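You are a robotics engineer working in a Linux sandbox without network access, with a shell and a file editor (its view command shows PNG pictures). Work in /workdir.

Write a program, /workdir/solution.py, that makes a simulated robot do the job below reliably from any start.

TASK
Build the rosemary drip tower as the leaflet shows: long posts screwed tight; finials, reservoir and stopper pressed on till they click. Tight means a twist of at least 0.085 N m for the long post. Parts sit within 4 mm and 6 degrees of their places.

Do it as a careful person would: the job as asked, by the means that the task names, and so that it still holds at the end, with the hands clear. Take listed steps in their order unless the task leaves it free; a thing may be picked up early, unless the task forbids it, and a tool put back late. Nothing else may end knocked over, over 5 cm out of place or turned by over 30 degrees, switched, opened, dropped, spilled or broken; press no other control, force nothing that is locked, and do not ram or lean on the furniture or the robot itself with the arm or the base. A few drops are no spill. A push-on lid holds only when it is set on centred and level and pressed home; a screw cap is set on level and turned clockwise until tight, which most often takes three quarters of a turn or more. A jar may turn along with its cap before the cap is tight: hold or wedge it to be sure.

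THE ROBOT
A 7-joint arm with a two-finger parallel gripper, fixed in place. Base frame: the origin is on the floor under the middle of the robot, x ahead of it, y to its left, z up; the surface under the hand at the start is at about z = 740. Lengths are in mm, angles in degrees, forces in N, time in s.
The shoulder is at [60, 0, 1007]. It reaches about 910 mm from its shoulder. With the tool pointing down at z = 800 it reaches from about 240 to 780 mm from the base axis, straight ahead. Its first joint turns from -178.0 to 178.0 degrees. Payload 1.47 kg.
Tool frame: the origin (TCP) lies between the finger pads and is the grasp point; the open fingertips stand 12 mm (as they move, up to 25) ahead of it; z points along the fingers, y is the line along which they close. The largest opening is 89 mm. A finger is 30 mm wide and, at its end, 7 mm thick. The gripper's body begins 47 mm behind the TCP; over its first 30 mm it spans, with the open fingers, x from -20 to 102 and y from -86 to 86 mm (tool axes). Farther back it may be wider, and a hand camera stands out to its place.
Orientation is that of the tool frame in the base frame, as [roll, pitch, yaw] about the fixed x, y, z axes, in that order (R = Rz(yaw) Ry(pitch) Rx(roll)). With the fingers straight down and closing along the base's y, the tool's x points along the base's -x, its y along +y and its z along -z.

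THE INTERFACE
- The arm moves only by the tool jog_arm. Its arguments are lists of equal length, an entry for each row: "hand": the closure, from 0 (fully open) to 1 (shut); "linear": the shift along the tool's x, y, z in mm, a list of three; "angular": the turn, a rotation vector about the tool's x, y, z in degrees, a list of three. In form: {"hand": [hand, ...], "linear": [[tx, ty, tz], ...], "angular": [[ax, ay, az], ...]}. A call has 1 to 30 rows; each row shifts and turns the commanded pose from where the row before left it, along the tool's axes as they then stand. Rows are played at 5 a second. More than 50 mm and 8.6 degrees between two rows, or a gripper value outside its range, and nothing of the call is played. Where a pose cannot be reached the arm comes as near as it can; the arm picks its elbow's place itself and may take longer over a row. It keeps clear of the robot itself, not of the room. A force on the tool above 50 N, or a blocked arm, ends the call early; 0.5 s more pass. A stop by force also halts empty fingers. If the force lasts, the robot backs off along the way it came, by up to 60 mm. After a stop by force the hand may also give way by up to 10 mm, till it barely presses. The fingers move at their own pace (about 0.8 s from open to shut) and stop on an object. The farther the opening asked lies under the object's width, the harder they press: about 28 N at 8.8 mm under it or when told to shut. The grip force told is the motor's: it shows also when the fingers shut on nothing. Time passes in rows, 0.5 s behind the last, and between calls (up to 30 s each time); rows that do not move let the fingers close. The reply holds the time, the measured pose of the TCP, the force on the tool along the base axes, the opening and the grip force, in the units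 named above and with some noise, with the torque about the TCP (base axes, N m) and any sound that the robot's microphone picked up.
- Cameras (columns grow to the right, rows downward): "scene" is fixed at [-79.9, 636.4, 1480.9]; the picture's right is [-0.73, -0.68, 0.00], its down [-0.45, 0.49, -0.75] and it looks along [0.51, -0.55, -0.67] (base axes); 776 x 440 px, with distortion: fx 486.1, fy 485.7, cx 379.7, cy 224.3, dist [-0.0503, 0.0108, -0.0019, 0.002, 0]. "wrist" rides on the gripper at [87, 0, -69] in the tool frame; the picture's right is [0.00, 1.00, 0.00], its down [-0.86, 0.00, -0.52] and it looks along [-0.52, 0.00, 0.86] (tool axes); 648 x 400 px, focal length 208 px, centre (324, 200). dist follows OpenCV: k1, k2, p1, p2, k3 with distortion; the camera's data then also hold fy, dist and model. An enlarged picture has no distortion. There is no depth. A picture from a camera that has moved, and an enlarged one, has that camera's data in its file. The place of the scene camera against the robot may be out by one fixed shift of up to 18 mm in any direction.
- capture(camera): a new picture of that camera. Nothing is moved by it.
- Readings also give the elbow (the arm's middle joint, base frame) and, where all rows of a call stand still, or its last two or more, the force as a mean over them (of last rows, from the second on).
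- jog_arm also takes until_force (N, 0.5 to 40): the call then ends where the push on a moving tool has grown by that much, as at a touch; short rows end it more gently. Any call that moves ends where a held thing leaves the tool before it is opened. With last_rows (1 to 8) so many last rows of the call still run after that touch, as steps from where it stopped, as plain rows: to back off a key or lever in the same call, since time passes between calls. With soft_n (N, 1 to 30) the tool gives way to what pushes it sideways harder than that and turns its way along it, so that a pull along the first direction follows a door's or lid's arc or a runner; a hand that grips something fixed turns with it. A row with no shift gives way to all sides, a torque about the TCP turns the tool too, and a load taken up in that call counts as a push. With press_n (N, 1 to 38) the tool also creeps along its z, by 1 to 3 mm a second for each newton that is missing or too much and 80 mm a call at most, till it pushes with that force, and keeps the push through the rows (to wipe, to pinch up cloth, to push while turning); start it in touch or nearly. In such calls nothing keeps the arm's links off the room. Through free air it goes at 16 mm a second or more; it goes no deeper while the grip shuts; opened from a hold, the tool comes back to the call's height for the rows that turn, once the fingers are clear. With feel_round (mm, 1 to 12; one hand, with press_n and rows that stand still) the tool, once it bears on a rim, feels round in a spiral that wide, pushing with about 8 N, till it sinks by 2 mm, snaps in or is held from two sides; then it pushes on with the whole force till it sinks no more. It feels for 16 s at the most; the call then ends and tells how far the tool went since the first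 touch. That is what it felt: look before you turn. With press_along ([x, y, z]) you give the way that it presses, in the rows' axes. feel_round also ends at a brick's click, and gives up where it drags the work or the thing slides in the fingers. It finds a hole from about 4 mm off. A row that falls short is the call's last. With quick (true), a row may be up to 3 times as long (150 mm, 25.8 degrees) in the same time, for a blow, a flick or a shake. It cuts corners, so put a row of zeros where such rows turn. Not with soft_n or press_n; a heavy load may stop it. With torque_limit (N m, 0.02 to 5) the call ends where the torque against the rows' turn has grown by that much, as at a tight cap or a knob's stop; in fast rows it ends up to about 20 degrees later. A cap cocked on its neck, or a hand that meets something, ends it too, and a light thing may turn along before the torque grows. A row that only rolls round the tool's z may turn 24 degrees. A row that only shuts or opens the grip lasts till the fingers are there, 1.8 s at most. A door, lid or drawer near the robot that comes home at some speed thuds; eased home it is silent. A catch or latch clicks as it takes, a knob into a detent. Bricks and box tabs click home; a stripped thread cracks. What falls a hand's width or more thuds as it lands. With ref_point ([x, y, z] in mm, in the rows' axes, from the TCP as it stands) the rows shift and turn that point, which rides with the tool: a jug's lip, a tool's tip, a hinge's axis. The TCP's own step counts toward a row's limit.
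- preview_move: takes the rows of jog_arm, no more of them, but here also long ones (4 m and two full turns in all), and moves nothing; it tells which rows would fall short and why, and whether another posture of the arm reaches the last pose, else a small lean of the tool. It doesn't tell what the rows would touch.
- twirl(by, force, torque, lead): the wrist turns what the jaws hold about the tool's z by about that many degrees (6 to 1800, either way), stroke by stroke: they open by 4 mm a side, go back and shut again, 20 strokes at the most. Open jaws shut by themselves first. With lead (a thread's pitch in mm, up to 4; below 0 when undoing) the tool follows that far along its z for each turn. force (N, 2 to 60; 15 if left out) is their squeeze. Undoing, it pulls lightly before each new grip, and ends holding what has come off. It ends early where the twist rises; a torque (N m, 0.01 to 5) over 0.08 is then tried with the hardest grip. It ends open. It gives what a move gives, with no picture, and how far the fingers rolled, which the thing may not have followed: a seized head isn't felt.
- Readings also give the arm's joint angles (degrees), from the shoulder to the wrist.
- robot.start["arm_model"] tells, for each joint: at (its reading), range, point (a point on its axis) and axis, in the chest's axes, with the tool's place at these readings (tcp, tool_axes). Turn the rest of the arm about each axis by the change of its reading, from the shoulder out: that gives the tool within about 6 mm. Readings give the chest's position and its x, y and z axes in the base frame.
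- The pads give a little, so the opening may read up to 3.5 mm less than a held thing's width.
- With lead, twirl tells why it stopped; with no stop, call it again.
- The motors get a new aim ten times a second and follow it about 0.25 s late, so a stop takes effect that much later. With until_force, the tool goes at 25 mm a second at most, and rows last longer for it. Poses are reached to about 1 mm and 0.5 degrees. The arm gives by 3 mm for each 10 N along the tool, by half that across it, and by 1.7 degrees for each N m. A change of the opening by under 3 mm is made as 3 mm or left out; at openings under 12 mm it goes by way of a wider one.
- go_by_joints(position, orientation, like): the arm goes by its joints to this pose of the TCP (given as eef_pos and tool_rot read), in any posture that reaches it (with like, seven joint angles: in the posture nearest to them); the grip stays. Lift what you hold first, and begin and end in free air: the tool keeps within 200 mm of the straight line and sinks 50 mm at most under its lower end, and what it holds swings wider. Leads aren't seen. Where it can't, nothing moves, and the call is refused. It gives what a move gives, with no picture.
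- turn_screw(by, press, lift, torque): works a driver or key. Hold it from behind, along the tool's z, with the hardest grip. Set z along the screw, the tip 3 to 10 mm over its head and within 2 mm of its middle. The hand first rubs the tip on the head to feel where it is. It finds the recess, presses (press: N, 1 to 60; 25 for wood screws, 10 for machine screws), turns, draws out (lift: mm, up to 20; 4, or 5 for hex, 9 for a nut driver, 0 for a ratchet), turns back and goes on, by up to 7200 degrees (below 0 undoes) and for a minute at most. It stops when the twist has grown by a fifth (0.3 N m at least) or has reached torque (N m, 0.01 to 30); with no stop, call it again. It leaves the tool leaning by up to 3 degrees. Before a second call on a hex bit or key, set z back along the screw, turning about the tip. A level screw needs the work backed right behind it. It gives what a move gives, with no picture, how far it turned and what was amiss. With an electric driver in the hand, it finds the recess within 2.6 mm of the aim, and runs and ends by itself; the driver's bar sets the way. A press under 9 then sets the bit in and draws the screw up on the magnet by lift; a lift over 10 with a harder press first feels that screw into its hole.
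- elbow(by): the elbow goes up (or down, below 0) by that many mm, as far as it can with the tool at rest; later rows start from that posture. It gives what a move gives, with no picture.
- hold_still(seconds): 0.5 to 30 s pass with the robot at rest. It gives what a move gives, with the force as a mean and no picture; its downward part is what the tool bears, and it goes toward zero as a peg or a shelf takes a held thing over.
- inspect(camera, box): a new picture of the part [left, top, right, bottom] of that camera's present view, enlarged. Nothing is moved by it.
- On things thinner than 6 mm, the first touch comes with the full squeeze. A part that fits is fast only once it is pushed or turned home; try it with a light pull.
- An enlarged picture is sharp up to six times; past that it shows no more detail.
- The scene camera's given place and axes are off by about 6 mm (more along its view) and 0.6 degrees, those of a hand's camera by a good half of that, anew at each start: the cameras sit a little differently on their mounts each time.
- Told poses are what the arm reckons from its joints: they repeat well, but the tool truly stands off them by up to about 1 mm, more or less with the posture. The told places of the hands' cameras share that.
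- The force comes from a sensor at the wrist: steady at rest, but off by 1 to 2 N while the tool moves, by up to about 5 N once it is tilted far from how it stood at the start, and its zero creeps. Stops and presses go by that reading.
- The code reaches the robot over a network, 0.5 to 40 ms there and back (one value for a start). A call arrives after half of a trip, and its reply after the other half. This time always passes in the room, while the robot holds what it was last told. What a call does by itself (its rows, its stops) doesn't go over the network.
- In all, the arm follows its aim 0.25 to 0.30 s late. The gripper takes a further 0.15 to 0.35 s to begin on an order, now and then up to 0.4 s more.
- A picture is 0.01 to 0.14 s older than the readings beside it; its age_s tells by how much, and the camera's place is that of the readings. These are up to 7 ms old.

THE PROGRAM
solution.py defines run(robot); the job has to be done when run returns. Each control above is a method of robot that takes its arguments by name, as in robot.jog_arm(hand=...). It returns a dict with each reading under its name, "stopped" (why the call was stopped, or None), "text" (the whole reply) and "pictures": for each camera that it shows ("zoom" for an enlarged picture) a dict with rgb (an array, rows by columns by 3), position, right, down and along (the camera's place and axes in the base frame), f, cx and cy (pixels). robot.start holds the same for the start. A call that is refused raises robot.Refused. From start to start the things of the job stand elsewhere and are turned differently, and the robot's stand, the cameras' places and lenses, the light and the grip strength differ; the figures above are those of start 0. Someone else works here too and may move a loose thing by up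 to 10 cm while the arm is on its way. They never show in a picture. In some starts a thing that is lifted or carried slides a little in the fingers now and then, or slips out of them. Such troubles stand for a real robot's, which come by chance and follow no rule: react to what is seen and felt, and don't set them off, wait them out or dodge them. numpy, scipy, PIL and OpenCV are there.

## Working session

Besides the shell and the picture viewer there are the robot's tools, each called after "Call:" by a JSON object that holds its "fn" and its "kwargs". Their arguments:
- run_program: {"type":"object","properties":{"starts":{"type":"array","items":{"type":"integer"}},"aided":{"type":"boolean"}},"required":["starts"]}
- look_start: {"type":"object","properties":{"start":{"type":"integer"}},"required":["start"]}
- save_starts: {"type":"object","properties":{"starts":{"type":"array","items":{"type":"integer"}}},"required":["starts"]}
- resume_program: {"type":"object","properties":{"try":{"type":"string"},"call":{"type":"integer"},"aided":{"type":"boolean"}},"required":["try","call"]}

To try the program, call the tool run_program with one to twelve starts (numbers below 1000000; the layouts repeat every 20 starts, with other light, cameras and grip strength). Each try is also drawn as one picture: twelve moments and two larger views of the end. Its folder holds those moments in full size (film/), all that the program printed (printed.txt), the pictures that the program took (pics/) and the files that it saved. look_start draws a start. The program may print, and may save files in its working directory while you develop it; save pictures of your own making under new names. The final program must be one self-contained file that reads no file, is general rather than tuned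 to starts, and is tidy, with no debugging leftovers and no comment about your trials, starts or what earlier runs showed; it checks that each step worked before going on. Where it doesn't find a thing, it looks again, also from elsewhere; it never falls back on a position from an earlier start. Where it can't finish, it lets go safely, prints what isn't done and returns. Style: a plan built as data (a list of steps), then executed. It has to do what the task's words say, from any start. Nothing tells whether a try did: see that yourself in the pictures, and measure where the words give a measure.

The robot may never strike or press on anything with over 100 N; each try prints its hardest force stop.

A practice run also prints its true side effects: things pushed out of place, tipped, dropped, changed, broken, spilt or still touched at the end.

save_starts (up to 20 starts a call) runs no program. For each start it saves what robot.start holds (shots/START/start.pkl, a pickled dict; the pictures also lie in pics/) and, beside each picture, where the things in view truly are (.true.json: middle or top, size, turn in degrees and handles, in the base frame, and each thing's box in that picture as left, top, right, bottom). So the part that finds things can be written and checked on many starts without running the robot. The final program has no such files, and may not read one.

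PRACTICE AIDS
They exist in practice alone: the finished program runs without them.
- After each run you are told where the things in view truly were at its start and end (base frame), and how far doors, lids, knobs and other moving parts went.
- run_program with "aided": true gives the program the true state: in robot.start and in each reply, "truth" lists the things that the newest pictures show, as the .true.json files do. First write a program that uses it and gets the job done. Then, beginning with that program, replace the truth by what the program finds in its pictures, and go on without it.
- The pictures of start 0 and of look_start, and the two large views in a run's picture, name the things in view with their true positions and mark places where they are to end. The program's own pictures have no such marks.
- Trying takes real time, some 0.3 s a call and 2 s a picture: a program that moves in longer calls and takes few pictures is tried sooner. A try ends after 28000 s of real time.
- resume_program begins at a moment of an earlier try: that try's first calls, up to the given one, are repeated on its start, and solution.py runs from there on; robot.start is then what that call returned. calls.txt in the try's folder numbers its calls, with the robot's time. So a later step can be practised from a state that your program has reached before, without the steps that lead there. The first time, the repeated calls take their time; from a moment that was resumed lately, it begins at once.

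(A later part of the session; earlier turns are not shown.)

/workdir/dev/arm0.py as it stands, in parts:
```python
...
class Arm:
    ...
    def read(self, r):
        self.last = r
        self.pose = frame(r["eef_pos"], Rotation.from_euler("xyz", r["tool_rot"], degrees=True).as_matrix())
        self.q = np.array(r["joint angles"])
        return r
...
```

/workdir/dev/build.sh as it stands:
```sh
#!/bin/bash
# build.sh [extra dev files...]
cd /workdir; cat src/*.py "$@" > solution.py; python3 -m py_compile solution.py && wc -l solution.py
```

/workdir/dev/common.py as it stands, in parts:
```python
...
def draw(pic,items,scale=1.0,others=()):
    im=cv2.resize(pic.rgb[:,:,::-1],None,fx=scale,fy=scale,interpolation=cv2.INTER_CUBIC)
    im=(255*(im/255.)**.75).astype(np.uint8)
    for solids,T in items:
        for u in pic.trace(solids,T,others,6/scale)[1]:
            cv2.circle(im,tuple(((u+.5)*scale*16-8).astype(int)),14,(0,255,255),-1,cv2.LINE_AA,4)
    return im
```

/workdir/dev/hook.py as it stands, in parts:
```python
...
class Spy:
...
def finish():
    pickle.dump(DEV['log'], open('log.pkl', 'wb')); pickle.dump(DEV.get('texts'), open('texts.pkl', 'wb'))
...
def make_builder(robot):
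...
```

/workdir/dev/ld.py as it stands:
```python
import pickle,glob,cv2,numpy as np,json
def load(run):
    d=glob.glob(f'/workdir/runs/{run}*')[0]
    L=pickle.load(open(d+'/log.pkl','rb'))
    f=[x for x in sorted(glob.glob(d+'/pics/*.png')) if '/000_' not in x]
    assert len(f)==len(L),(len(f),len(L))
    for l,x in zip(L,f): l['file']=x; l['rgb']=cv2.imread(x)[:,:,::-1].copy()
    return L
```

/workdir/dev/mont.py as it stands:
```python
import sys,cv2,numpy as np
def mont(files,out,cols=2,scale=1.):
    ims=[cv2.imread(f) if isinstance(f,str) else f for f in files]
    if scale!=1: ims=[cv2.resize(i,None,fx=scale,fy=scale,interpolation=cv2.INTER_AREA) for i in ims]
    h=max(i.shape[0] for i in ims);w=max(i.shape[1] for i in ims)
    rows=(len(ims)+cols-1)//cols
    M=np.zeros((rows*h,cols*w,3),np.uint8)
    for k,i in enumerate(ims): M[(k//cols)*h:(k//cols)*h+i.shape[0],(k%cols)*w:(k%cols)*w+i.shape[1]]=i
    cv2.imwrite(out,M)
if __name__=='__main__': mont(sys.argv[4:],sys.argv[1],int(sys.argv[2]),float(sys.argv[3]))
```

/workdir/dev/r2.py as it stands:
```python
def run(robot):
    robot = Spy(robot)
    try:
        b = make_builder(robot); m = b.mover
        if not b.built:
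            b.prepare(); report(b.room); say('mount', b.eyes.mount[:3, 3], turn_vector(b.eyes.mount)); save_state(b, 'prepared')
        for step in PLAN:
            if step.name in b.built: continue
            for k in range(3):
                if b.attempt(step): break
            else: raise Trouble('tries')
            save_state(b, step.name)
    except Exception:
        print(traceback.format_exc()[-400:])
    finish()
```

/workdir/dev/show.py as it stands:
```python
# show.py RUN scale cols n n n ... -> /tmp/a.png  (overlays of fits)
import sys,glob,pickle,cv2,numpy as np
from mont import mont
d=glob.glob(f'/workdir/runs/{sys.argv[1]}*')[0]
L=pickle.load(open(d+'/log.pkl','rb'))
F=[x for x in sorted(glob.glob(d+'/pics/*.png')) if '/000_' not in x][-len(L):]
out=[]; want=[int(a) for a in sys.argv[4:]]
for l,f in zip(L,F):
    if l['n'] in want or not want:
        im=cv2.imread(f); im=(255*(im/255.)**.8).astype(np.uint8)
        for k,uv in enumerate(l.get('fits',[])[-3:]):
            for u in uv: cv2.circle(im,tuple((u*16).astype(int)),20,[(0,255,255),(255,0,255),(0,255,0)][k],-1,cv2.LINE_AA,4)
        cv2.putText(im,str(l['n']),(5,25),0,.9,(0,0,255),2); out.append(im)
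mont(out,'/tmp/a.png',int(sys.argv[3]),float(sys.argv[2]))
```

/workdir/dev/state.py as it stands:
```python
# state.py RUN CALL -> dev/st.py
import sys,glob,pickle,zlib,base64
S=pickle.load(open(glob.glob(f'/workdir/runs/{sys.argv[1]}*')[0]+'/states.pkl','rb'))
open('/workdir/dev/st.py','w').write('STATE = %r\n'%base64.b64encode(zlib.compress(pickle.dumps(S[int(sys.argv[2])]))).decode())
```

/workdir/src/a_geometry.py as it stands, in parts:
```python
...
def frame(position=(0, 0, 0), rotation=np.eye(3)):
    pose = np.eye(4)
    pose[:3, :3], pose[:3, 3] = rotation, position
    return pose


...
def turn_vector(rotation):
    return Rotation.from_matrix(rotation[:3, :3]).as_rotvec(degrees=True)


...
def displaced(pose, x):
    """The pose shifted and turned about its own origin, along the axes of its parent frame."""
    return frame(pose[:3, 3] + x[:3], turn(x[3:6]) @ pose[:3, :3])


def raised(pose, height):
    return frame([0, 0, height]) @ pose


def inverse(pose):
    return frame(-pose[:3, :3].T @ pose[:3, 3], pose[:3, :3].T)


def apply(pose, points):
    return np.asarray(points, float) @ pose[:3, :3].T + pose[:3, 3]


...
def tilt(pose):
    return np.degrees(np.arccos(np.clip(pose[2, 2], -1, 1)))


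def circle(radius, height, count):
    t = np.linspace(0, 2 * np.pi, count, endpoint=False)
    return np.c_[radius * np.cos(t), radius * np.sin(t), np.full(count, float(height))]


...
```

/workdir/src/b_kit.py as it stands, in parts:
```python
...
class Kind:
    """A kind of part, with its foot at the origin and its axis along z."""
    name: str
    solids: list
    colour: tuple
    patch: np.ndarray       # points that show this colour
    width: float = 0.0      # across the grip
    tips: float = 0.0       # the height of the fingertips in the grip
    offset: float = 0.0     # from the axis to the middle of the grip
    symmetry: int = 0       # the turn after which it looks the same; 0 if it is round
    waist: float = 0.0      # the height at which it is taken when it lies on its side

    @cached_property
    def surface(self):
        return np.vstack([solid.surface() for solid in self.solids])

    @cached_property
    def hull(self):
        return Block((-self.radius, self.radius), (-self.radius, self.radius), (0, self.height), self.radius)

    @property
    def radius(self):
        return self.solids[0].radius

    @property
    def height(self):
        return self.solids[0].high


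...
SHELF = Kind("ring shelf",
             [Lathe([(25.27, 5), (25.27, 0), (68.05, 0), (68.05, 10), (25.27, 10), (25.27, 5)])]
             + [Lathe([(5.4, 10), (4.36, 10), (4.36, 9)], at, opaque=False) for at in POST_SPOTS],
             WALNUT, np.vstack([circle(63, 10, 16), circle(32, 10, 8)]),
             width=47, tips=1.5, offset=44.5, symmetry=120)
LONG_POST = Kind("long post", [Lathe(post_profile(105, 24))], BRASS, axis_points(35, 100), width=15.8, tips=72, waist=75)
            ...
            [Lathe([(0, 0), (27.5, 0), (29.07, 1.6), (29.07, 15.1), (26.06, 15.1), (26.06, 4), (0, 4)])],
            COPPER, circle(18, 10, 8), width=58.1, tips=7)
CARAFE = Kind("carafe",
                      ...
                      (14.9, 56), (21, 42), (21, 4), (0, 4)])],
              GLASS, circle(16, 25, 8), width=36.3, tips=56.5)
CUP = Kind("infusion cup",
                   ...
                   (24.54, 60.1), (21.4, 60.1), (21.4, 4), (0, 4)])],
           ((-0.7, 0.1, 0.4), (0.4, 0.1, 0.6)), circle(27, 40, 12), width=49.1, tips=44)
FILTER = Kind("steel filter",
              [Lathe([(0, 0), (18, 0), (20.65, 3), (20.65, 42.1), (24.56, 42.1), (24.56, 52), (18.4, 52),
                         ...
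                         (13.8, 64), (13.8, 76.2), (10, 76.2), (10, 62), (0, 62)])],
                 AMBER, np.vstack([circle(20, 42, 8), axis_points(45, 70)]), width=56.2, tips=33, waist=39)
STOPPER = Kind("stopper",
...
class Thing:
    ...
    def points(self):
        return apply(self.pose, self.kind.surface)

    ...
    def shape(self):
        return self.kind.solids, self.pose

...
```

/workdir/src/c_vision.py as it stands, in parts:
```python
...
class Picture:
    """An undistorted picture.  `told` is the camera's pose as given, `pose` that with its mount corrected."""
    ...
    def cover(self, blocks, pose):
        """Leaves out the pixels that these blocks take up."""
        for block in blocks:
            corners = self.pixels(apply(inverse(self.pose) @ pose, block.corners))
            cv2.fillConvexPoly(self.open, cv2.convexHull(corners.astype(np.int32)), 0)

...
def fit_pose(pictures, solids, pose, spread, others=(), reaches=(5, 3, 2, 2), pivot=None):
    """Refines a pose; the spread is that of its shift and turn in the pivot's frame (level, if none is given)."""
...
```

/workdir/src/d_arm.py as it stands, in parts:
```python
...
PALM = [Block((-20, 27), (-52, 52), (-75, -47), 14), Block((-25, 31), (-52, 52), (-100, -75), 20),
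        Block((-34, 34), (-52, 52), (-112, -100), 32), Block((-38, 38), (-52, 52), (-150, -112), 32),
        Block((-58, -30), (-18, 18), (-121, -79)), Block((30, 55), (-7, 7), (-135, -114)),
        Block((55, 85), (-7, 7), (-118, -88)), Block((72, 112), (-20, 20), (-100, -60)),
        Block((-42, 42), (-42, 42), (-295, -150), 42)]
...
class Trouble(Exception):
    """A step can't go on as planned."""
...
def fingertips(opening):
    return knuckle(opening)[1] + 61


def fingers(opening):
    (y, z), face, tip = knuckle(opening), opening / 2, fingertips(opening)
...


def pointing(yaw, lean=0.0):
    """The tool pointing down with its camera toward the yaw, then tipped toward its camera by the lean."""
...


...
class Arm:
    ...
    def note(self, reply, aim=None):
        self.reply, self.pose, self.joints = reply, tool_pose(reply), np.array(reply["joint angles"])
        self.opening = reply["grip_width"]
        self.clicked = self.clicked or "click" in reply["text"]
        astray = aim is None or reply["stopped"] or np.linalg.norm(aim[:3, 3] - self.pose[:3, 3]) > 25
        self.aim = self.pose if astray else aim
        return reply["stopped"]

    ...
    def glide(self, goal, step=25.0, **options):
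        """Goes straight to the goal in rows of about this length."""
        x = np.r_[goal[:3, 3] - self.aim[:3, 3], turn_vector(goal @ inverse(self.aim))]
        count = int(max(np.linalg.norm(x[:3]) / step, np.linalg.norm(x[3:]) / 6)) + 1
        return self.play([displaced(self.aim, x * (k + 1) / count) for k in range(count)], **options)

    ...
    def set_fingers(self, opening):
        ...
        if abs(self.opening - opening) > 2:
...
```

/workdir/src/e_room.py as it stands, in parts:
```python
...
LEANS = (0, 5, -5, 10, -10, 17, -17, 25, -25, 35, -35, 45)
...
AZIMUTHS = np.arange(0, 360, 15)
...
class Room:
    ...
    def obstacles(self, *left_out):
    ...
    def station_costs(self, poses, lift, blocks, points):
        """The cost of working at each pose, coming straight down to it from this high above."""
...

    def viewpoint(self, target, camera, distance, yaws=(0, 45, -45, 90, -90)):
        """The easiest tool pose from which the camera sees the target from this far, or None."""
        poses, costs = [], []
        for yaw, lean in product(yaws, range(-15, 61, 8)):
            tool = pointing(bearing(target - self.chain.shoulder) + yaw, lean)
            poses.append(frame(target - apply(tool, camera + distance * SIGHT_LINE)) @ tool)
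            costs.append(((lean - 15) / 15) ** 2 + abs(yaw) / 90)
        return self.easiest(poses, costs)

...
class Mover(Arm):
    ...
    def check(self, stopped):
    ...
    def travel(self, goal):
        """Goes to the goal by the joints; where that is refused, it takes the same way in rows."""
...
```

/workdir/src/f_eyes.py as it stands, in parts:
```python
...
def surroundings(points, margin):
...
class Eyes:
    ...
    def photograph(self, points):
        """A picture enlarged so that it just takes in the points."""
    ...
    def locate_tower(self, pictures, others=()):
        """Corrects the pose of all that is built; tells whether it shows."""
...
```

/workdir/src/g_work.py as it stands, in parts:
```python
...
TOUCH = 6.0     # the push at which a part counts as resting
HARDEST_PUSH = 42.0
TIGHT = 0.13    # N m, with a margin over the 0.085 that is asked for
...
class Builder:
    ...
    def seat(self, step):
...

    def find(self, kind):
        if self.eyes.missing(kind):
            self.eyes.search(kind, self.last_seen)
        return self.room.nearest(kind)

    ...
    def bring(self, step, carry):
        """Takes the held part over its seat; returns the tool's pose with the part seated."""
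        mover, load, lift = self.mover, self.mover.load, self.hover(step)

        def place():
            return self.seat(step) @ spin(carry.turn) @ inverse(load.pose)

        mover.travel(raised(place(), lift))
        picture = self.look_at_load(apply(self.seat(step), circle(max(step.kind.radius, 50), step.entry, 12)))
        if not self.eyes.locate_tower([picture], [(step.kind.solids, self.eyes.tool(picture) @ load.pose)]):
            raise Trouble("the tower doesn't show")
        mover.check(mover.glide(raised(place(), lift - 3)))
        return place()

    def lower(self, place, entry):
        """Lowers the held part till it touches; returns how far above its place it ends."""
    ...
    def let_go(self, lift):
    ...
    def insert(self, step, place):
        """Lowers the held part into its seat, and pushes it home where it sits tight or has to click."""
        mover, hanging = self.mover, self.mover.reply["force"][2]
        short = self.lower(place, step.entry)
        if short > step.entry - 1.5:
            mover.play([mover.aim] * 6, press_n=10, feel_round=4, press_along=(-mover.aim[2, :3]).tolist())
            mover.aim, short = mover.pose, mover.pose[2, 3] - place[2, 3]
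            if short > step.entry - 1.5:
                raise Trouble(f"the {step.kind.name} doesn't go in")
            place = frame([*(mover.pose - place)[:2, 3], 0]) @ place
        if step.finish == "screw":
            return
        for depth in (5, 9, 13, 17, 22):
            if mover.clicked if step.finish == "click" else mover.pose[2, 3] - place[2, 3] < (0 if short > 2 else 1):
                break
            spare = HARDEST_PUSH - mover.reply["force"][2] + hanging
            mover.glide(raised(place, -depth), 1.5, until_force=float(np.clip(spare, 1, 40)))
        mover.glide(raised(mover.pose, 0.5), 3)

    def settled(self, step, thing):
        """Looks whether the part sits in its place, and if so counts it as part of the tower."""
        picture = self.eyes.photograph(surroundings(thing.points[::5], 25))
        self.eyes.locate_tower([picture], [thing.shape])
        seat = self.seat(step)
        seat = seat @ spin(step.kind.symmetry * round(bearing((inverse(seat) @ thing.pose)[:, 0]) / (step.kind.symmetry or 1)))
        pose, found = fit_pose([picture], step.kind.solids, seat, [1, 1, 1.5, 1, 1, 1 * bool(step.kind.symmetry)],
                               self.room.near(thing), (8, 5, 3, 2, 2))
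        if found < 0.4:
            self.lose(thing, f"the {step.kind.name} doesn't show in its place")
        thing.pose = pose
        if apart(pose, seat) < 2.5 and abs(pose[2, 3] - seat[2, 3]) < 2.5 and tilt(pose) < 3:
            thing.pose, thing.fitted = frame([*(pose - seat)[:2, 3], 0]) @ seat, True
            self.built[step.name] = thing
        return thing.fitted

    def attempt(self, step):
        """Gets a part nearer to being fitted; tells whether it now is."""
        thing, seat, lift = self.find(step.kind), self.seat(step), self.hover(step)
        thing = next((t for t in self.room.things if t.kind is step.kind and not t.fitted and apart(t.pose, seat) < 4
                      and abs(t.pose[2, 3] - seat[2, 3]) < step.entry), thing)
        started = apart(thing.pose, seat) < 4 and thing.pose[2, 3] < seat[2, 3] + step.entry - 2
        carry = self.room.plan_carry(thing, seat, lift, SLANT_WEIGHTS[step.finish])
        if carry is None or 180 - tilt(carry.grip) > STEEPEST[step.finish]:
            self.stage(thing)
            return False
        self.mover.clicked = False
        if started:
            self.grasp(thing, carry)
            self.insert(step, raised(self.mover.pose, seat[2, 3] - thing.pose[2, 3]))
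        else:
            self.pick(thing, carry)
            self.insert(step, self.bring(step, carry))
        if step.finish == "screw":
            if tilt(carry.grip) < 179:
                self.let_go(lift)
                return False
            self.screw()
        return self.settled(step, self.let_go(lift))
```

```bash
cd /workdir; python3 - <<'E'
import re
def sub(path, old, new, count=1):
    s=open(path).read(); assert old in s, (path, old); open(path,'w').write(s.replace(old,new,count))
sub('src/a_geometry.py','''def raised(pose, height):''','''def difference(pose, other):
    """The displacement that takes the other pose to this one."""
    return np.r_[(pose - other)[:3, 3], turn_vector(pose @ inverse(other))]


def raised(pose, height):''')
sub('src/d_arm.py','''        x = np.r_[goal[:3, 3] - self.aim[:3, 3], turn_vector(goal @ inverse(self.aim))]
''','''        x = difference(goal, self.aim)
''')
sub('src/d_arm.py','''        self.opening = reply["grip_width"]
''','''        self.opening, self.push = reply["grip_width"], reply["force"][2]
''')
sub('src/b_kit.py','''    waist: float = 0.0      # the height at which it is taken when it lies on its side
''','''    waist: float = 0.0      # the height at which it is taken when it lies on its side
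    crown: float = 0.0      # the opening at which the fingertips bear on its top
''')
sub('src/b_kit.py','offset=44.5, symmetry=120)','offset=44.5, symmetry=120, crown=60)')
sub('src/b_kit.py','width=49.1, tips=44)\nFILTER','width=49.1, tips=44, crown=39)\nFILTER')
sub('src/b_kit.py','width=49.1, tips=44)\nPOD','width=49.1, tips=44, crown=36)\nPOD')
sub('src/b_kit.py','tips=33, waist=39)','tips=33, waist=39, crown=16)')
sub('src/b_kit.py','width=58.1, tips=7)','width=58.1, tips=7, crown=48)')
sub('src/b_kit.py','width=36.3, tips=56.5)','width=36.3, tips=56.5, crown=26)')
sub('src/e_room.py','''    def viewpoint(self''','''    def plan_press(self, thing):
        """The tool's pose with the fingertips on top of the part."""
        kind, poses = thing.kind, []
        for lean, yaw in product(LEANS[:9], AZIMUTHS):
            tool = pointing(yaw, lean)
            contact = apply(tool, [-11 * np.sign(lean), 0, fingertips(kind.crown)])
            poses.append(frame(apply(thing.pose, [0, 0, kind.height]) - contact) @ tool)
        costs = self.station_costs(poses, 25, PALM + fingers(kind.crown), self.obstacles(thing))
        if not np.isfinite(costs).any():
            raise Trouble(f"the top of the {kind.name} is out of reach")
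        return poses[np.argmin(costs + [0.1 * (180 - tilt(pose)) for pose in poses])]

    def viewpoint(self''')
s=open('src/g_work.py').read()
a=s.index('        if step.finish == "screw":\n            return\n'); b=s.index('    def settled(')
s=s[:a]+'''        return step.finish == "screw" or self.push(place, hanging + GRIP_PUSH, step.finish == "click")

    def push(self, place, hardest, till_click):
        """Pushes down in growing stages till the part is home; tells whether it is.

        The arm gives sideways under the load, so each stage aims off by as much as the last one gave.
        """
        mover = self.mover

        def home():
            return mover.clicked if till_click else mover.pose[2, 3] < place[2, 3] + 0.8

        while not home() and mover.push < hardest and mover.aim[2, 3] > place[2, 3] - 30:
            lead = difference(mover.aim, mover.pose)
            lead[2] = mover.aim[2, 3] - place[2, 3] - np.clip((hardest - mover.push) / 3, 1.5, 3.5)
            mover.check(mover.glide(displaced(place, lead), 1.5))
        done = home()
        mover.check(mover.glide(raised(place, mover.pose[2, 3] - place[2, 3] + 0.5), 3))
        return done

    def press(self, step, thing):
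        """Presses a part home with the fingertips."""
        mover = self.mover
        place = self.room.plan_press(Thing(step.kind, frame([*thing.pose[:2, 3], self.seat(step)[2, 3]])))
        above = thing.pose[2, 3] - self.seat(step)[2, 3]
        mover.travel(raised(place, above + 25))
        mover.set_fingers(step.kind.crown)
        mover.check(mover.glide(raised(place, above + 12)))
        free = mover.push
        self.lower(place, above + 2)
        done = self.push(place, free + HARDEST_PUSH, step.finish == "click")
        mover.check(mover.glide(raised(place, above + 25), 15))
        return done

'''+s[b:]
s=s.replace('HARDEST_PUSH = 42.0','GRIP_PUSH = 12.0    # the push that the fingers can give without sliding\nHARDEST_PUSH = 41.0')
s=s.replace('''        mover, hanging = self.mover, self.mover.reply["force"][2]''','''        mover, hanging = self.mover, self.mover.push''')
s=s.replace('''        place = self.room.plan_press(Thing(step.kind, frame([*thing.pose[:2, 3], self.seat(step)[2, 3]])))
        above = thing.pose[2, 3] - self.seat(step)[2, 3]
''','''        above = thing.pose[2, 3] - self.seat(step)[2, 3]
        place = raised(self.room.plan_press(thing), -above)
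''')
s=s.replace('''            self.insert(step, raised(self.mover.pose''','''            home = self.insert(step, raised(self.mover.pose''').replace('''            self.insert(step, self.bring(step, carry))''','''            home = self.insert(step, self.bring(step, carry))''')
s=s.replace('''        return self.settled(step, self.let_go(lift))''','''        thing = self.let_go(lift)
        self.settled(step, thing)
        if not home:
            print('pressed', self.press(step, thing))
            self.mover.set_fingers(50)
            self.mover.glide(raised(self.mover.aim, 10))
            self.settled(step, thing)
        return thing.fitted''')
s=s.replace('''        picture = self.eyes.photograph(surroundings(thing.points[::5], 25))
        self.eyes.locate_tower([picture], [thing.shape])''','''        picture = self.eyes.photograph(np.vstack([surroundings(thing.points[::5], 15), self.stage_view(step)]))
        self.eyes.locate_tower([picture], [] if thing.fitted else [thing.shape])''')
s=s.replace('''apply(self.seat(step), circle(max(step.kind.radius, 50), step.entry, 12))''','self.stage_view(step)')
s=s.replace('''    def find(self, kind):''','''    def stage_view(self, step):
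        """Points that span the tower at the height of a seat."""
        return apply(self.built["base"].pose, circle(72, step.height + step.entry / 2, 12))

    def find(self, kind):''')
open('src/g_work.py','w').write(s)
E
python3 dev/state.py 019 291 && dev/build.sh dev/st.py dev/hook.py dev/r2.py
```

```text
1504 solution.py
```

Call:
{"fn": "resume_program", "kwargs": {"try": "019_start3", "call": 291, "aided": true}}

```text
start 3: the program ran to its end; ended at 790 s after 54 calls; force stops 0; side effects: dt finial0 is still touched; picture: runs/020_start3/film.png
truly, at the start (base frame, mm): tower base middle [300.0, 301.0, 757.0], turned 146.0 degrees; short post middle [188.0, 580.0, 791.0], turned -46.0 degrees; short post middle [226.0, 540.0, 791.0], turned -46.0 degrees; short post middle [263.0, 501.0, 791.0], turned -46.0 degrees; ring shelf middle [589.0, 274.0, 745.0], turned -53.0 degrees; ring shelf middle [783.0, 232.0, 745.0], turned 47.0 degrees; drip dish middle [24.0, 481.0, 747.0], turned -52.0 degrees; small carafe middle [153.0, 463.0, 773.0], turned 71.0 degrees; infusion cup middle [90.0, 399.0, 770.0], turned -47.0 degrees; steel filter middle [76.0, 635.0, 766.0], turned -88.0 degrees; rosemary pod middle [460.0, 350.0, 769.0], turned 76.0 degrees; spreader lid middle [572.0, 98.0, 748.0], turned -61.0 degrees; drip valve middle [472.0, 183.0, 761.0], turned -88.0 degrees; long post middle [227.0, 618.0, 810.0], turned -46.0 degrees; finial middle [373.0, 488.0, 751.0], turned 86.0 degrees; long post middle [265.0, 578.0, 810.0], turned -46.0 degrees
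truly, at the end (base frame, mm): tower base middle [301.0, 302.0, 757.0], turned 146.0 degrees; short post middle [355.0, 298.0, 923.0], turned -111.0 degrees; short post middle [271.0, 257.0, 923.0], turned -66.0 degrees; short post middle [277.0, 350.0, 923.0], turned -35.0 degrees; ring shelf middle [302.0, 302.0, 873.0], turned 26.0 degrees; ring shelf middle [301.0, 302.0, 953.0], turned 26.0 degrees; drip dish middle [301.0, 302.0, 766.0], turned -26.0 degrees; small carafe middle [302.0, 303.0, 796.0], turned -6.0 degrees; infusion cup middle [303.0, 302.0, 874.0], turned -80.0 degrees; steel filter middle [303.0, 302.0, 888.0], turned -119.0 degrees; spreader lid middle [304.0, 302.0, 923.0], turned -22.0 degrees; drip valve middle [472.0, 183.0, 761.0], turned -88.0 degrees; finial middle [274.0, 262.0, 1014.0], turned 67.0 degrees; long post middle [270.0, 257.0, 828.0], turned -55.0 degrees; finial middle [265.0, 680.0, 751.0], turned 138.0 degrees; long post middle [277.0, 350.0, 828.0], turned -63.0 degrees
pressed False
k (most recent call last):
  File "solution.py", line 1499, in run
    if b.attempt(step): break
       ~~~~~~~~~^^^^^^
  File "solution.py", line 1367, in attempt
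    home = self.insert(step, self.bring(step, carry))
                             ~~~~~~~~~~^^^^^^^^^^^^^
  File "solution.py", line 1241, in bring
    raise Trouble("the tower doesn't show")
<run_path>.Trouble: the tower doesn't show
```

```bash
cd /workdir/dev; cut -c1-170 ../runs/020_start3/dev.txt | sed -n 14,70p; python3 show.py 020 0.5 3
```

```text
[303  732.6     4]    fit locate_tower found 0.73 shift [-0.17  0.53  0.56] turn [0.   0.   0.49]
[304  734.7     4]   jog_arm 1  [276.9, 349.4, 1029.8] F [-0.7, 0.3, 0.3] w 17.5   
[305  736.5     4]   jog_arm 6 {'until_force': 6.0} [277.1, 349.4, 1002.0] F [-0.5, 0.5, 0.4] w 17.5   
[306  740.6     4]   jog_arm 18 {'until_force': 6.0} [277.5, 350.4, 988.9] F [-0.7, 0.7, 5.6] w 17.5   
[306  740.6     4] short 1.2
[307  741.6     4]   jog_arm 2  [277.8, 350.4, 988.8] F [-1.2, 0.9, 10.3] w 17.5   
[308  742.6     4]   jog_arm 2  [277.8, 349.9, 988.7] F [-0.7, 1.4, 11.4] w 17.5   
[309  743.5     4]   jog_arm 2  [277.4, 349.8, 988.7] F [-0.5, 1.3, 14.4] w 17.5   
[310  744.9     4]   jog_arm 4  [276.9, 349.1, 989.6] F [-0.4, 0.6, 0.3] w 17.5   
[311  746.1     4]   jog_arm 1  [277.0, 349.2, 989.9] F [-0.3, 0.7, 0.4] w 25.5   
[312  747.5     4]   jog_arm 4  [277.3, 349.7, 1034.6] F [-0.3, 0.5, 0.9] w 25.5   
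[313  747.5     5]    fit locate_tower found 0.26 shift [0.52 0.91 0.01] turn [0.   0.   0.24]
[313  747.5     5]    fit settled found 0.51 shift [-0.36  0.57 -0.13] turn [0.06 0.04 0.  ]
[314  750.1     6]   go_by_joints 0  [276.3, 349.2, 1030.1] F [-0.3, 0.4, 0.7] w 25.5   [ 59 -13   0 120   0  73  -2]
[315  751.5     6]   jog_arm 1  [276.3, 349.2, 1030.1] F [-0.5, 0.6, 0.8] w 0.0   
[316  752.2     6]   jog_arm 1  [276.5, 349.3, 1017.2] F [-0.2, 0.3, 0.6] w 0.0   
[317  753.2     6]   jog_arm 2 {'until_force': 6.0} [276.8, 349.8, 1011.0] F [-0.4, 0.8, 0.7] w 0.0   
[318  755.8     6]   jog_arm 10 {'until_force': 6.0} [277.2, 350.6, 1005.1] F [-0.9, 0.0, 5.8] w 0.0   
[318  755.8     6] short -0.1
[319  757.0     6]   jog_arm 3  [276.9, 350.2, 1004.9] F [-0.8, -0.1, 9.7] w 0.0   
[320  758.1     6]   jog_arm 3  [277.1, 350.7, 1004.8] F [-0.7, -0.2, 15.5] w 0.0   
[321  759.3     6]   jog_arm 3  [277.2, 350.2, 1004.7] F [-1.3, 0.4, 19.9] w 0.0   
[322  760.5     6]   jog_arm 3  [277.3, 350.2, 1004.6] F [-1.3, 0.6, 25.6] w 0.0   
[323  761.6     6]   jog_arm 3  [276.8, 350.1, 1003.4] F [-1.1, 0.0, 28.2] w 0.0  {'heard': 'snap'} 
[324  762.8     6]   jog_arm 3  [277.2, 350.5, 1003.3] F [-1.4, -0.4, 34.4] w 0.0   
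[325  763.8     6]   jog_arm 2  [276.9, 350.4, 1003.3] F [-1.2, -0.2, 37.1] w 0.0   
[326  764.7     6]   jog_arm 2  [277.1, 349.9, 1003.3] F [-1.5, 1.2, 38.5] w 0.0   
[327  765.7     6]   jog_arm 2  [276.9, 349.9, 1003.3] F [-1.1, 0.5, 41.1] w 0.0   
[328  766.7     6]   jog_arm 2  [276.7, 349.9, 1003.3] F [-1.1, 1.0, 42.6] w 0.0   
[329  767.6     6]   jog_arm 2  [276.8, 350.1, 1003.3] F [-0.6, 0.7, 36.9] w 0.0   
[330  768.6     6]   jog_arm 2  [274.1, 344.4, 1005.2] F [-0.3, 0.5, 0.6] w 0.0   
[331  770.4     6]   jog_arm 1  [274.2, 344.5, 1005.1] F [-0.4, 0.5, 0.6] w 50.2   
[332  771.1     6]   jog_arm 1  [273.8, 344.2, 1015.5] F [-0.3, 0.7, 0.7] w 50.2   
[333  771.1     6]    fit locate_tower found 0.30 shift [0.49 1.31 0.06] turn [ 0.    0.   -0.74]
[333  771.1     6]    fit settled found 0.43 shift [-1.42  0.74 -0.02] turn [-0.08 -0.2  -0.  ]
[333  771.1     6] === STATE finial 1
[333  771.1     8] plan finial ('cost 1.3 lean 0', array([ 0. ,  0. , 28.1]))
[334  774.4     8]   jog_arm 1  [273.8, 344.2, 1015.1] F [-0.4, 0.6, 0.6] w 31.9   
[335  776.0     8]   go_by_joints 0  [273.8, 344.1, 1015.1] F [-0.2, 0.6, 0.6] w 31.9   [ 58 -12   0 121   0  73  -2]
[336  778.2     8]   go_by_joints 0  [372.2, 487.6, 964.4] F [-0.4, 0.6, 0.4] w 31.9   [56 21  1 89 -1 69 -2]
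[337  779.4     8]   go_by_joints 0  [372.7, 486.9, 814.1] F [-0.4, 0.4, 0.1] w 31.9   [ 56  31   2 101  -2  49  -1]
[338  779.4     8]    fit fit_loose found 0.80 shift [ 0.22  0.07 -0.07] turn [0. 0. 0.]
[339  780.5     8]   jog_arm 1  [373.1, 488.1, 799.9] F [-0.5, 0.4, 0.3] w 31.9   
[340  782.5     8]   jog_arm 7 {'until_force': 8} [373.4, 487.9, 768.9] F [-0.5, 0.7, 0.5] w 31.9   
[341  783.9     8]   jog_arm 1  [373.4, 487.8, 768.6] F [-0.5, 0.4, 0.4] w 17.5   
[342  786.1     8]   jog_arm 4  [373.3, 487.8, 812.9] F [-0.6, 0.5, 0.0] w 17.5   
[343  788.1     9]   go_by_joints 0  [372.8, 488.0, 923.0] F [-0.6, 0.5, -0.1] w 17.5   [58 23  0 94  0 63 -2]
[344  789.9     9]   go_by_joints 0  [273.5, 262.1, 1031.8] F [-0.3, 0.8, 0.3] w 17.5   [ 50 -27   1 132   0  75  10]
[345  789.9    10]    fit locate_load found 0.87 shift [-0.3  -0.29  0.18] turn [ 0. -0.  0.]
[345  789.9    10]    fit locate_tower found 0.24 shift [-0.66  0.33  0.03] turn [0.   0.   0.18]
```

View /tmp/a.png

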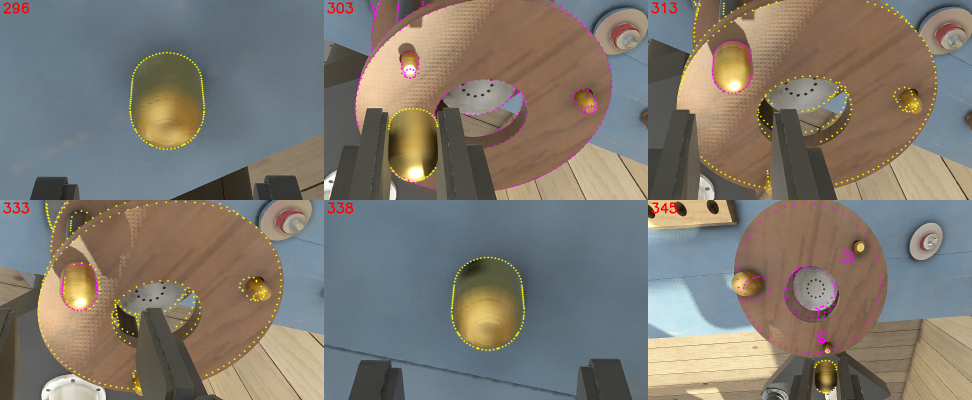

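```bash
cd /workdir/dev; python3 - <<'E'
import pickle,glob,numpy as np
np.set_printoptions(precision=1,suppress=True,linewidth=200)
L=pickle.load(open(glob.glob('/workdir/runs/020*')[0]+'/log.pkl','rb'))
for l in L:
    if l['n'] in (303,313,333,345):
        print(l['n'],l['tool'][:3,3],l['position'])
        for t in l['truth']:
            if t['name'] in('ring shelf','tower base','short post','finial'): print('   ',{k:v for k,v in t.items() if k in('name','middle','turn','turn_deg','size')})
        print('   mine',[(k,p[:3,3]) for k,p,f in l['things'] if k in('ring shelf','tower base')])
print(L[0]['truth'][0])
E
python3 show.py 020 1.0 2 313 345
```

```text
303 [ 278.6  349.6 1033. ] [ 308.8  438.3 1093.5]
    {'name': 'tower base', 'size': [166.0, 166.0, 35.0]}
    {'name': 'short post', 'size': [16.0, 16.0, 90.0]}
    {'name': 'short post', 'size': [16.0, 16.0, 90.0]}
    {'name': 'short post', 'size': [16.0, 16.0, 90.0]}
    {'name': 'ring shelf', 'size': [136.0, 136.0, 10.0]}
    {'name': 'ring shelf', 'size': [136.0, 136.0, 10.0]}
    {'name': 'finial', 'size': [18.0, 18.0, 22.0]}
   mine [('tower base', array([300.8, 301.6, 740. ])), ('ring shelf', array([301.7, 301.6, 868. ])), ('ring shelf', array([301.4, 302.4, 948. ]))]
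313 [ 278.1  350.  1035.1] [ 307.   439.5 1095.1]
    {'name': 'tower base', 'size': [166.0, 166.0, 35.0]}
    {'name': 'short post', 'size': [16.0, 16.0, 90.0]}
    {'name': 'short post', 'size': [16.0, 16.0, 90.0]}
    {'name': 'short post', 'size': [16.0, 16.0, 90.0]}
    {'name': 'ring shelf', 'size': [136.0, 136.0, 10.0]}
    {'name': 'ring shelf', 'size': [136.0, 136.0, 10.0]}
    {'name': 'finial', 'size': [18.0, 18.0, 22.0]}
   mine [('tower base', array([300.7, 302.1, 740.6])), ('ring shelf', array([301.5, 302.2, 868.6])), ('ring shelf', array([301.2, 303. , 948.6]))]
333 [ 274.6  344.5 1015.2] [ 320.   423.2 1080. ]
    {'name': 'tower base', 'size': [166.0, 166.0, 35.0]}
    {'name': 'short post', 'size': [16.0, 16.0, 90.0]}
    {'name': 'short post', 'size': [16.0, 16.0, 90.0]}
    {'name': 'short post', 'size': [16.0, 16.0, 90.0]}
    {'name': 'ring shelf', 'size': [136.0, 136.0, 10.0]}
    {'name': 'ring shelf', 'size': [136.0, 136.0, 10.0]}
    {'name': 'finial', 'size': [18.0, 18.0, 22.0]}
   mine [('tower base', array([300.7, 302.1, 740.6])), ('ring shelf', array([301.5, 302.2, 868.6])), ('ring shelf', array([301.2, 303. , 948.6]))]
345 [ 274.4  262.2 1031.8] [ 341.2  320.3 1099.8]
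    {'name': 'tower base', 'size': [166.0, 166.0, 35.0]}
    {'name': 'short post', 'size': [16.0, 16.0, 90.0]}
    {'name': 'short post', 'size': [16.0, 16.0, 90.0]}
    {'name': 'short post', 'size': [16.0, 16.0, 90.0]}
    {'name': 'ring shelf', 'size': [136.0, 136.0, 10.0]}
    {'name': 'ring shelf', 'size': [136.0, 136.0, 10.0]}
    {'name': 'finial', 'size': [18.0, 18.0, 22.0]}
   mine [('tower base', array([301.1, 303.4, 740.1])), ('ring shelf', array([302. , 303.5, 868.1])), ('ring shelf', array([301.7, 304.2, 948.1]))]
{'name': 'tower base', 'centre': [301.0, 302.0, 757.0], 'size': [166.0, 166.0, 35.0], 'yaw': 146.0, 'tilt': 0, 'foot_top_z': [740.0, 775.0]}
```

View /tmp/a.png

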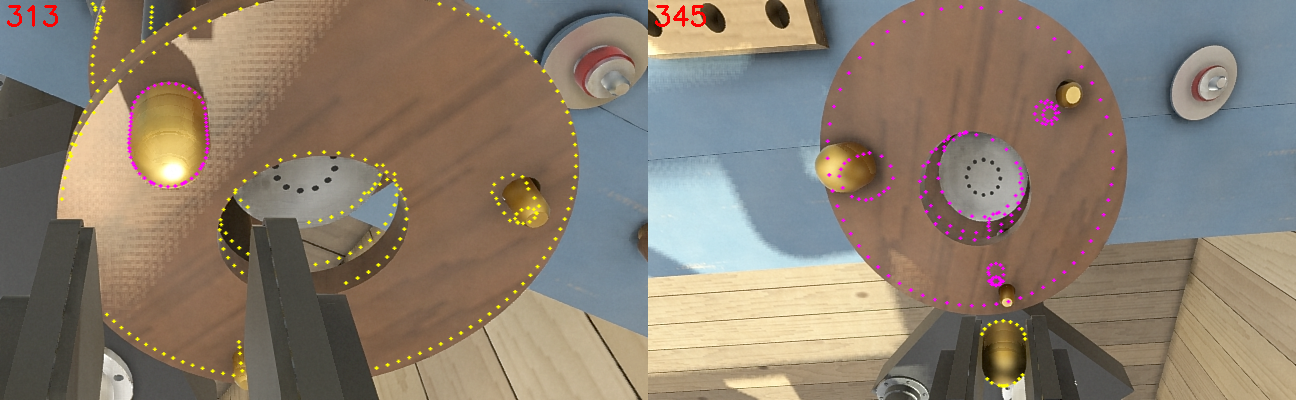

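```bash
cd /workdir/dev; cat common.py | head -30; python3 - <<'E'
import pickle,glob,numpy as np,sys,cv2
np.set_printoptions(precision=1,suppress=True,linewidth=200)
src=''.join(open(f).read() for f in sorted(glob.glob('/workdir/src/*.py'))); exec(src)
d=glob.glob('/workdir/runs/020*')[0]
L=pickle.load(open(d+'/log.pkl','rb'))
F=[x for x in sorted(glob.glob(d+'/pics/*.png')) if '/000_' not in x][-len(L):]
for l,f in zip(L,F):
    if l['n'] in (303,313,333,345):
        print(l['n'],f[-20:],'f',l['f'],l['cx'],l['cy'])
        for t in l['truth']:
            if t['name'] in('ring shelf','finial'): print('   ',t['name'],t['centre'],t['yaw'],t['tilt'],t['foot_top_z'])
        l['rgb']=cv2.imread(f)[:,:,::-1].copy()
        p=Picture(l,l['mount']); p.cover(fingers(l['w']),l['tool'])
        P=[P for k,P,_ in l['things'] if k=='ring shelf'][-1]
        T,found=fit_pose([p],SHELF.solids,P,[5,5,5,3,3,3],(),(20,14,8,5,3,2,2))
        print('   free fit',found,difference(T,P))
E
```

```text
import sys,glob,pickle,time
exec(''.join(open(f).read() for f in sorted(glob.glob('/workdir/src/*.py'))))
from ld import load
from mont import mont
np.set_printoptions(suppress=True,linewidth=200,precision=2)
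def draw(pic,items,scale=1.0,others=()):
    im=cv2.resize(pic.rgb[:,:,::-1],None,fx=scale,fy=scale,interpolation=cv2.INTER_CUBIC)
    im=(255*(im/255.)**.75).astype(np.uint8)
    for solids,T in items:
        for u in pic.trace(solids,T,others,6/scale)[1]:
            cv2.circle(im,tuple(((u+.5)*scale*16-8).astype(int)),14,(0,255,255),-1,cv2.LINE_AA,4)
    return im
303 t3/pics/344_zoom.png f 668.6 179.6 161.5
    ring shelf [302.0, 302.0, 873.0] 26.0 0 [868.0, 878.0]
    ring shelf [301.0, 302.0, 953.0] 27.0 0 [948.0, 958.0]
    finial [373.0, 488.0, 751.0] 86.0 0 [740.0, 761.0]
   free fit 0.88830984 [-0.2  0.5  0.8 -0.3  0.3 -0.2]
313 t3/pics/355_zoom.png f 689.0 175.2 162.0
    ring shelf [302.0, 302.0, 873.0] 26.0 0 [868.0, 878.0]
    ring shelf [301.0, 302.0, 953.0] 27.0 0 [948.0, 958.0]
    finial [373.0, 488.0, 751.0] 86.0 0 [740.0, 761.0]
   free fit 0.81709135 [ 0.1  1.7  2.3 -0.5  0.4 -0.2]
333 t3/pics/375_zoom.png f 559.5 158.9 163.8
    ring shelf [302.0, 302.0, 873.0] 26.0 0 [868.0, 878.0]
    ring shelf [301.0, 302.0, 953.0] 26.0 0 [948.0, 958.0]
    finial [373.0, 488.0, 751.0] 86.0 0 [740.0, 761.0]
   free fit 0.8090918 [ 0.5  1.8  1.9 -0.5  0.3 -0.6]
345 t3/pics/388_zoom.png f 303.2 356.7 290.9
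    ring shelf [302.0, 302.0, 873.0] 26.0 0 [868.0, 878.0]
    ring shelf [301.0, 302.0, 953.0] 26.0 0 [948.0, 958.0]
    finial [274.0, 262.0, 1014.0] 67.0 0 [1003.0, 1025.0]
   free fit 0.5985475 [ 1.6 -0.5  9.7 -2.9 -0.7 -0.6]
```

```bash
cd /workdir; for n in 344 355 375 388; do python3 -c "
import json;d=json.load(open('runs/020_start3/pics/${n}_zoom.json'));print({k:v for k,v in d.items() if k not in('right','down','along')})"; done; tail -5 runs/020_start3/calls.txt | cut -c1-200; python3 dev/state.py 020 333; cat > dev/r3.py <<'E'
def run(robot):
    robot = Spy(robot)
    b = make_builder(robot); m = b.mover
    P = b.built['upper shelf'].pose
    for k in range(3):
        p = b.eyes.photograph(apply(P, circle(80, 10, 12)))
        T, found = fit_pose([p], SHELF.solids, P, [5, 5, 5, 3, 3, 3], (), (20, 14, 8, 5, 3, 2, 2))
        print(found, difference(T, P), p.told[:3, 3], m.pose[:3, 3])
        m.note(robot.hold_still(seconds=1))
    finish()
E
dev/build.sh dev/st.py dev/hook.py dev/r3.py
```

```text
{'position': [308.8, 438.3, 1093.5], 'f': 668.6, 'cx': 179.6, 'cy': 161.5, 'age_s': 0.115}
{'position': [307.0, 439.5, 1095.1], 'f': 689.0, 'cx': 175.2, 'cy': 162.0, 'age_s': 0.11}
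{'position': [320.0, 423.2, 1080.0], 'f': 559.5, 'cx': 158.9, 'cy': 163.8, 'age_s': 0.1}
{'position': [341.2, 320.3, 1099.8], 'f': 303.2, 'cx': 356.7, 'cy': 290.9, 'age_s': 0.125}
341 783.9 s jog_arm
342 786.1 s jog_arm
343 788.1 s go_by_joints
344 789.9 s go_by_joints
345 790.2 s inspect
1499 solution.py
```

Call:
{"fn": "resume_program", "kwargs": {"try": "020_start3", "call": 344}}

```text
start 3: the program ran to its end; ended at 796 s after 6 calls; force stops 0; side effects: dt finial0 is still touched; picture: runs/021_start3/film.png
truly, at the start (base frame, mm): tower base middle [300.0, 301.0, 757.0], turned 146.0 degrees; short post middle [188.0, 580.0, 791.0], turned -46.0 degrees; short post middle [226.0, 540.0, 791.0], turned -46.0 degrees; short post middle [263.0, 501.0, 791.0], turned -46.0 degrees; ring shelf middle [589.0, 274.0, 745.0], turned -53.0 degrees; ring shelf middle [783.0, 232.0, 745.0], turned 47.0 degrees; drip dish middle [24.0, 481.0, 747.0], turned -52.0 degrees; small carafe middle [153.0, 463.0, 773.0], turned 71.0 degrees; infusion cup middle [90.0, 399.0, 770.0], turned -47.0 degrees; steel filter middle [76.0, 635.0, 766.0], turned -88.0 degrees; rosemary pod middle [460.0, 350.0, 769.0], turned 76.0 degrees; spreader lid middle [572.0, 98.0, 748.0], turned -61.0 degrees; drip valve middle [472.0, 183.0, 761.0], turned -88.0 degrees; long post middle [227.0, 618.0, 810.0], turned -46.0 degrees; finial middle [373.0, 488.0, 751.0], turned 86.0 degrees; long post middle [265.0, 578.0, 810.0], turned -46.0 degrees
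truly, at the end (base frame, mm): tower base middle [301.0, 302.0, 757.0], turned 146.0 degrees; short post middle [355.0, 298.0, 923.0], turned -111.0 degrees; short post middle [271.0, 257.0, 923.0], turned -66.0 degrees; short post middle [277.0, 350.0, 923.0], turned -35.0 degrees; ring shelf middle [302.0, 302.0, 873.0], turned 26.0 degrees; ring shelf middle [301.0, 302.0, 953.0], turned 26.0 degrees; drip dish middle [301.0, 302.0, 766.0], turned -26.0 degrees; small carafe middle [302.0, 303.0, 796.0], turned -6.0 degrees; infusion cup middle [303.0, 302.0, 874.0], turned -80.0 degrees; steel filter middle [303.0, 302.0, 888.0], turned -119.0 degrees; spreader lid middle [304.0, 302.0, 923.0], turned -22.0 degrees; drip valve middle [472.0, 183.0, 761.0], turned -88.0 degrees; finial middle [274.0, 262.0, 1014.0], turned 67.0 degrees; long post middle [270.0, 257.0, 828.0], turned -55.0 degrees; finial middle [265.0, 680.0, 751.0], turned 138.0 degrees; long post middle [277.0, 350.0, 828.0], turned -63.0 degrees
0.5648254 [ 1.6  -0.58  9.73 -2.42 -1.01 -0.26] [ 341.3  320.4 1099.7] [ 273.4  262.  1031.9]
0.55546886 [ 1.54 -0.54  9.71 -2.86 -1.   -0.51] [ 341.2  320.6 1099.7] [ 273.7  262.1 1031.9]
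0.5666333 [ 1.53 -0.6   9.7  -2.75 -0.94 -0.44] [ 341.2  320.6 1099.7] [ 273.7  262.1 1031.9]
```

```bash
cd /workdir/dev; ls ../runs/021_start3/film ../runs/021_start3/pics | tail -22 | tr '\n' ' '; python3 - <<'E'
from common import *
d=glob.glob('/workdir/runs/021*')[0]
L=pickle.load(open(d+'/log.pkl','rb'))
F=[x for x in sorted(glob.glob(d+'/pics/*.png')) if '/000_' not in x][-len(L):]
l=L[-1]; l['rgb']=cv2.imread(F[-1])[:,:,::-1].copy()
p=Picture(l,l['mount'])
K={k.name:k for k in globals().values() if isinstance(k,Kind)}
a=draw(p,[(K[k].solids,P) for k,P,f in l['things'] if not f or k in('spreader lid','finial')])
fl=sorted(glob.glob(d+'/film/*'))
b=cv2.imread(fl[-1]); print(b.shape, fl[-3:])
b=cv2.resize(b,None,fx=400/b.shape[0],fy=400/b.shape[0],interpolation=cv2.INTER_AREA)
cv2.imwrite('/tmp/a.png',np.hstack([a,b]))
E
```

```text
../runs/021_start3/film: 00_714s.png 01_714s.png 02_752s.png 03_752s.png 04_752s.png 05_752s.png 06_792s.png 07_792s.png 08_792s.png 09_792s.png 10_796s.png 11_796s.png  ../runs/021_start3/pics: 389_zoom.json 389_zoom.png 391_zoom.json 391_zoom.png 394_zoom.json 394_zoom.png (400, 640, 3) ['/workdir/runs/021_start3/film/09_792s.png', '/workdir/runs/021_start3/film/10_796s.png', '/workdir/runs/021_start3/film/11_796s.png']
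```

View /tmp/a.png

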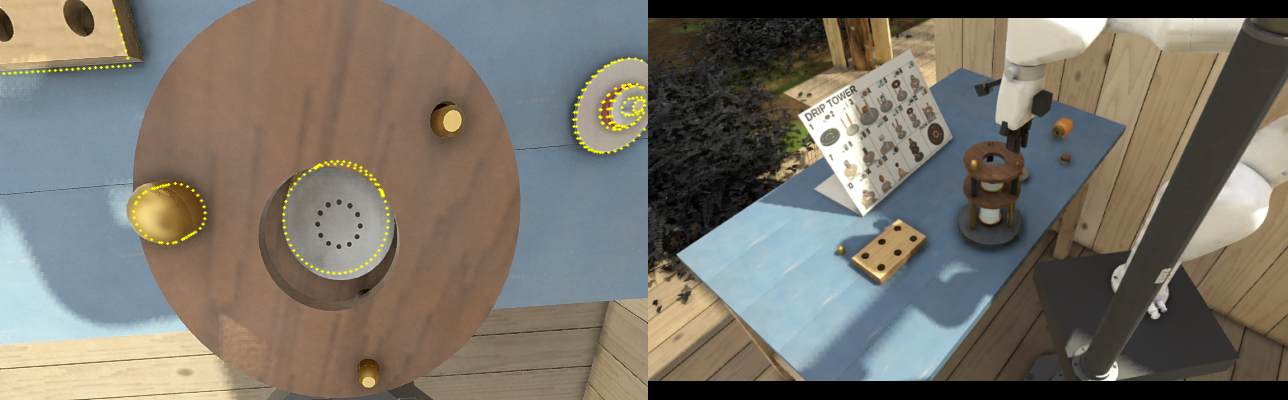

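```bash
cd /workdir/dev; python3 - <<'E'
import pickle,glob,numpy as np
L=pickle.load(open(glob.glob('/workdir/runs/020*')[0]+'/log.pkl','rb'))
for l in L: print(l['n'],[round(float(np.linalg.norm(p[:3,0])),5) for k,p,f in l['things'] if k in('tower base','ring shelf')])
E
```

```text
296 [0.9916, 0.99237, 0.9916]
303 [0.9916, 0.99237, 0.9916]
313 [0.97503, 0.97728, 0.97503]
333 [0.97503, 0.97728, 0.97503]
338 [0.92704, 0.93342, 0.92704]
345 [0.92704, 0.93342, 0.92704]
```

```bash
cd /workdir
python3 - <<'E'
import pickle,glob,numpy as np
np.set_printoptions(precision=1,suppress=True)
T=pickle.load(open(glob.glob('/workdir/runs/020*')[0]+'/texts.pkl','rb'))
tot=np.zeros(3)
for n,name,kw,t in T:
    if 319<=n<=332:
        tot+=np.sum(kw['linear'],0)
        print(n,tot,' | '.join(l for l in t.split('\n') if not l.startswith(('chest','joint','elbow','grip','grasp','torque','clock')))[:200])
E
```

```text
319 [-1.1  0.1  3.5] eef_pos: [276.9, 350.2, 1004.9] | tool_rot: [-180.0, -0.4, 60.1] | force: [-0.8, -0.1, 9.7]
320 [-1.8  0.2  7. ] eef_pos: [277.1, 350.7, 1004.8] | tool_rot: [180.0, -0.3, 60.0] | force: [-0.7, -0.2, 15.5]
321 [-2.9  0.4 10.5] eef_pos: [277.2, 350.2, 1004.7] | tool_rot: [-179.9, -0.6, 60.1] | force: [-1.3, 0.4, 19.9]
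322 [-3.7  0.3 14. ] eef_pos: [277.3, 350.2, 1004.6] | tool_rot: [-180.0, -0.2, 59.7] | force: [-1.3, 0.6, 25.6]
323 [-4.4  0.1 17.5] eef_pos: [276.8, 350.1, 1003.4] | tool_rot: [179.9, -0.3, 60.1] | force: [-1.1, 0.0, 28.2] | heard: snap
324 [-4.8  0.3 21.1] eef_pos: [277.2, 350.5, 1003.3] | tool_rot: [180.0, -0.1, 60.1] | force: [-1.4, -0.4, 34.4]
325 [-5.8  0.3 23.5] eef_pos: [276.9, 350.4, 1003.3] | tool_rot: [-180.0, -0.3, 60.1] | force: [-1.2, -0.2, 37.1]
326 [-6.6  0.5 25. ] eef_pos: [277.1, 349.9, 1003.3] | tool_rot: [180.0, 0.1, 59.7] | force: [-1.5, 1.2, 38.5]
327 [-7.1  0.4 26.5] eef_pos: [276.9, 349.9, 1003.3] | tool_rot: [-179.8, -0.3, 60.2] | force: [-1.1, 0.5, 41.1]
328 [-7.5  0.3 28. ] eef_pos: [276.7, 349.9, 1003.3] | tool_rot: [179.7, -0.3, 59.8] | force: [-1.1, 1.0, 42.6]
329 [-6.6  0.6 23. ] eef_pos: [276.8, 350.1, 1003.3] | tool_rot: [179.8, 0.1, 59.8] | force: [-0.6, 0.7, 36.9]
330 [-6.6  0.6 -3.4] eef_pos: [274.1, 344.4, 1005.2] | tool_rot: [179.9, 2.2, 59.8] | force: [-0.3, 0.5, 0.6]
331 [-6.6  0.6 -3.4] eef_pos: [274.2, 344.5, 1005.1] | tool_rot: [179.9, 2.3, 59.8] | force: [-0.4, 0.5, 0.6] | mean force: [-0.37, 0.6, 0.49]
332 [ -7.    0.6 -13.4] eef_pos: [273.8, 344.2, 1015.5] | tool_rot: [179.9, 2.2, 59.8] | force: [-0.3, 0.7, 0.7]
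```

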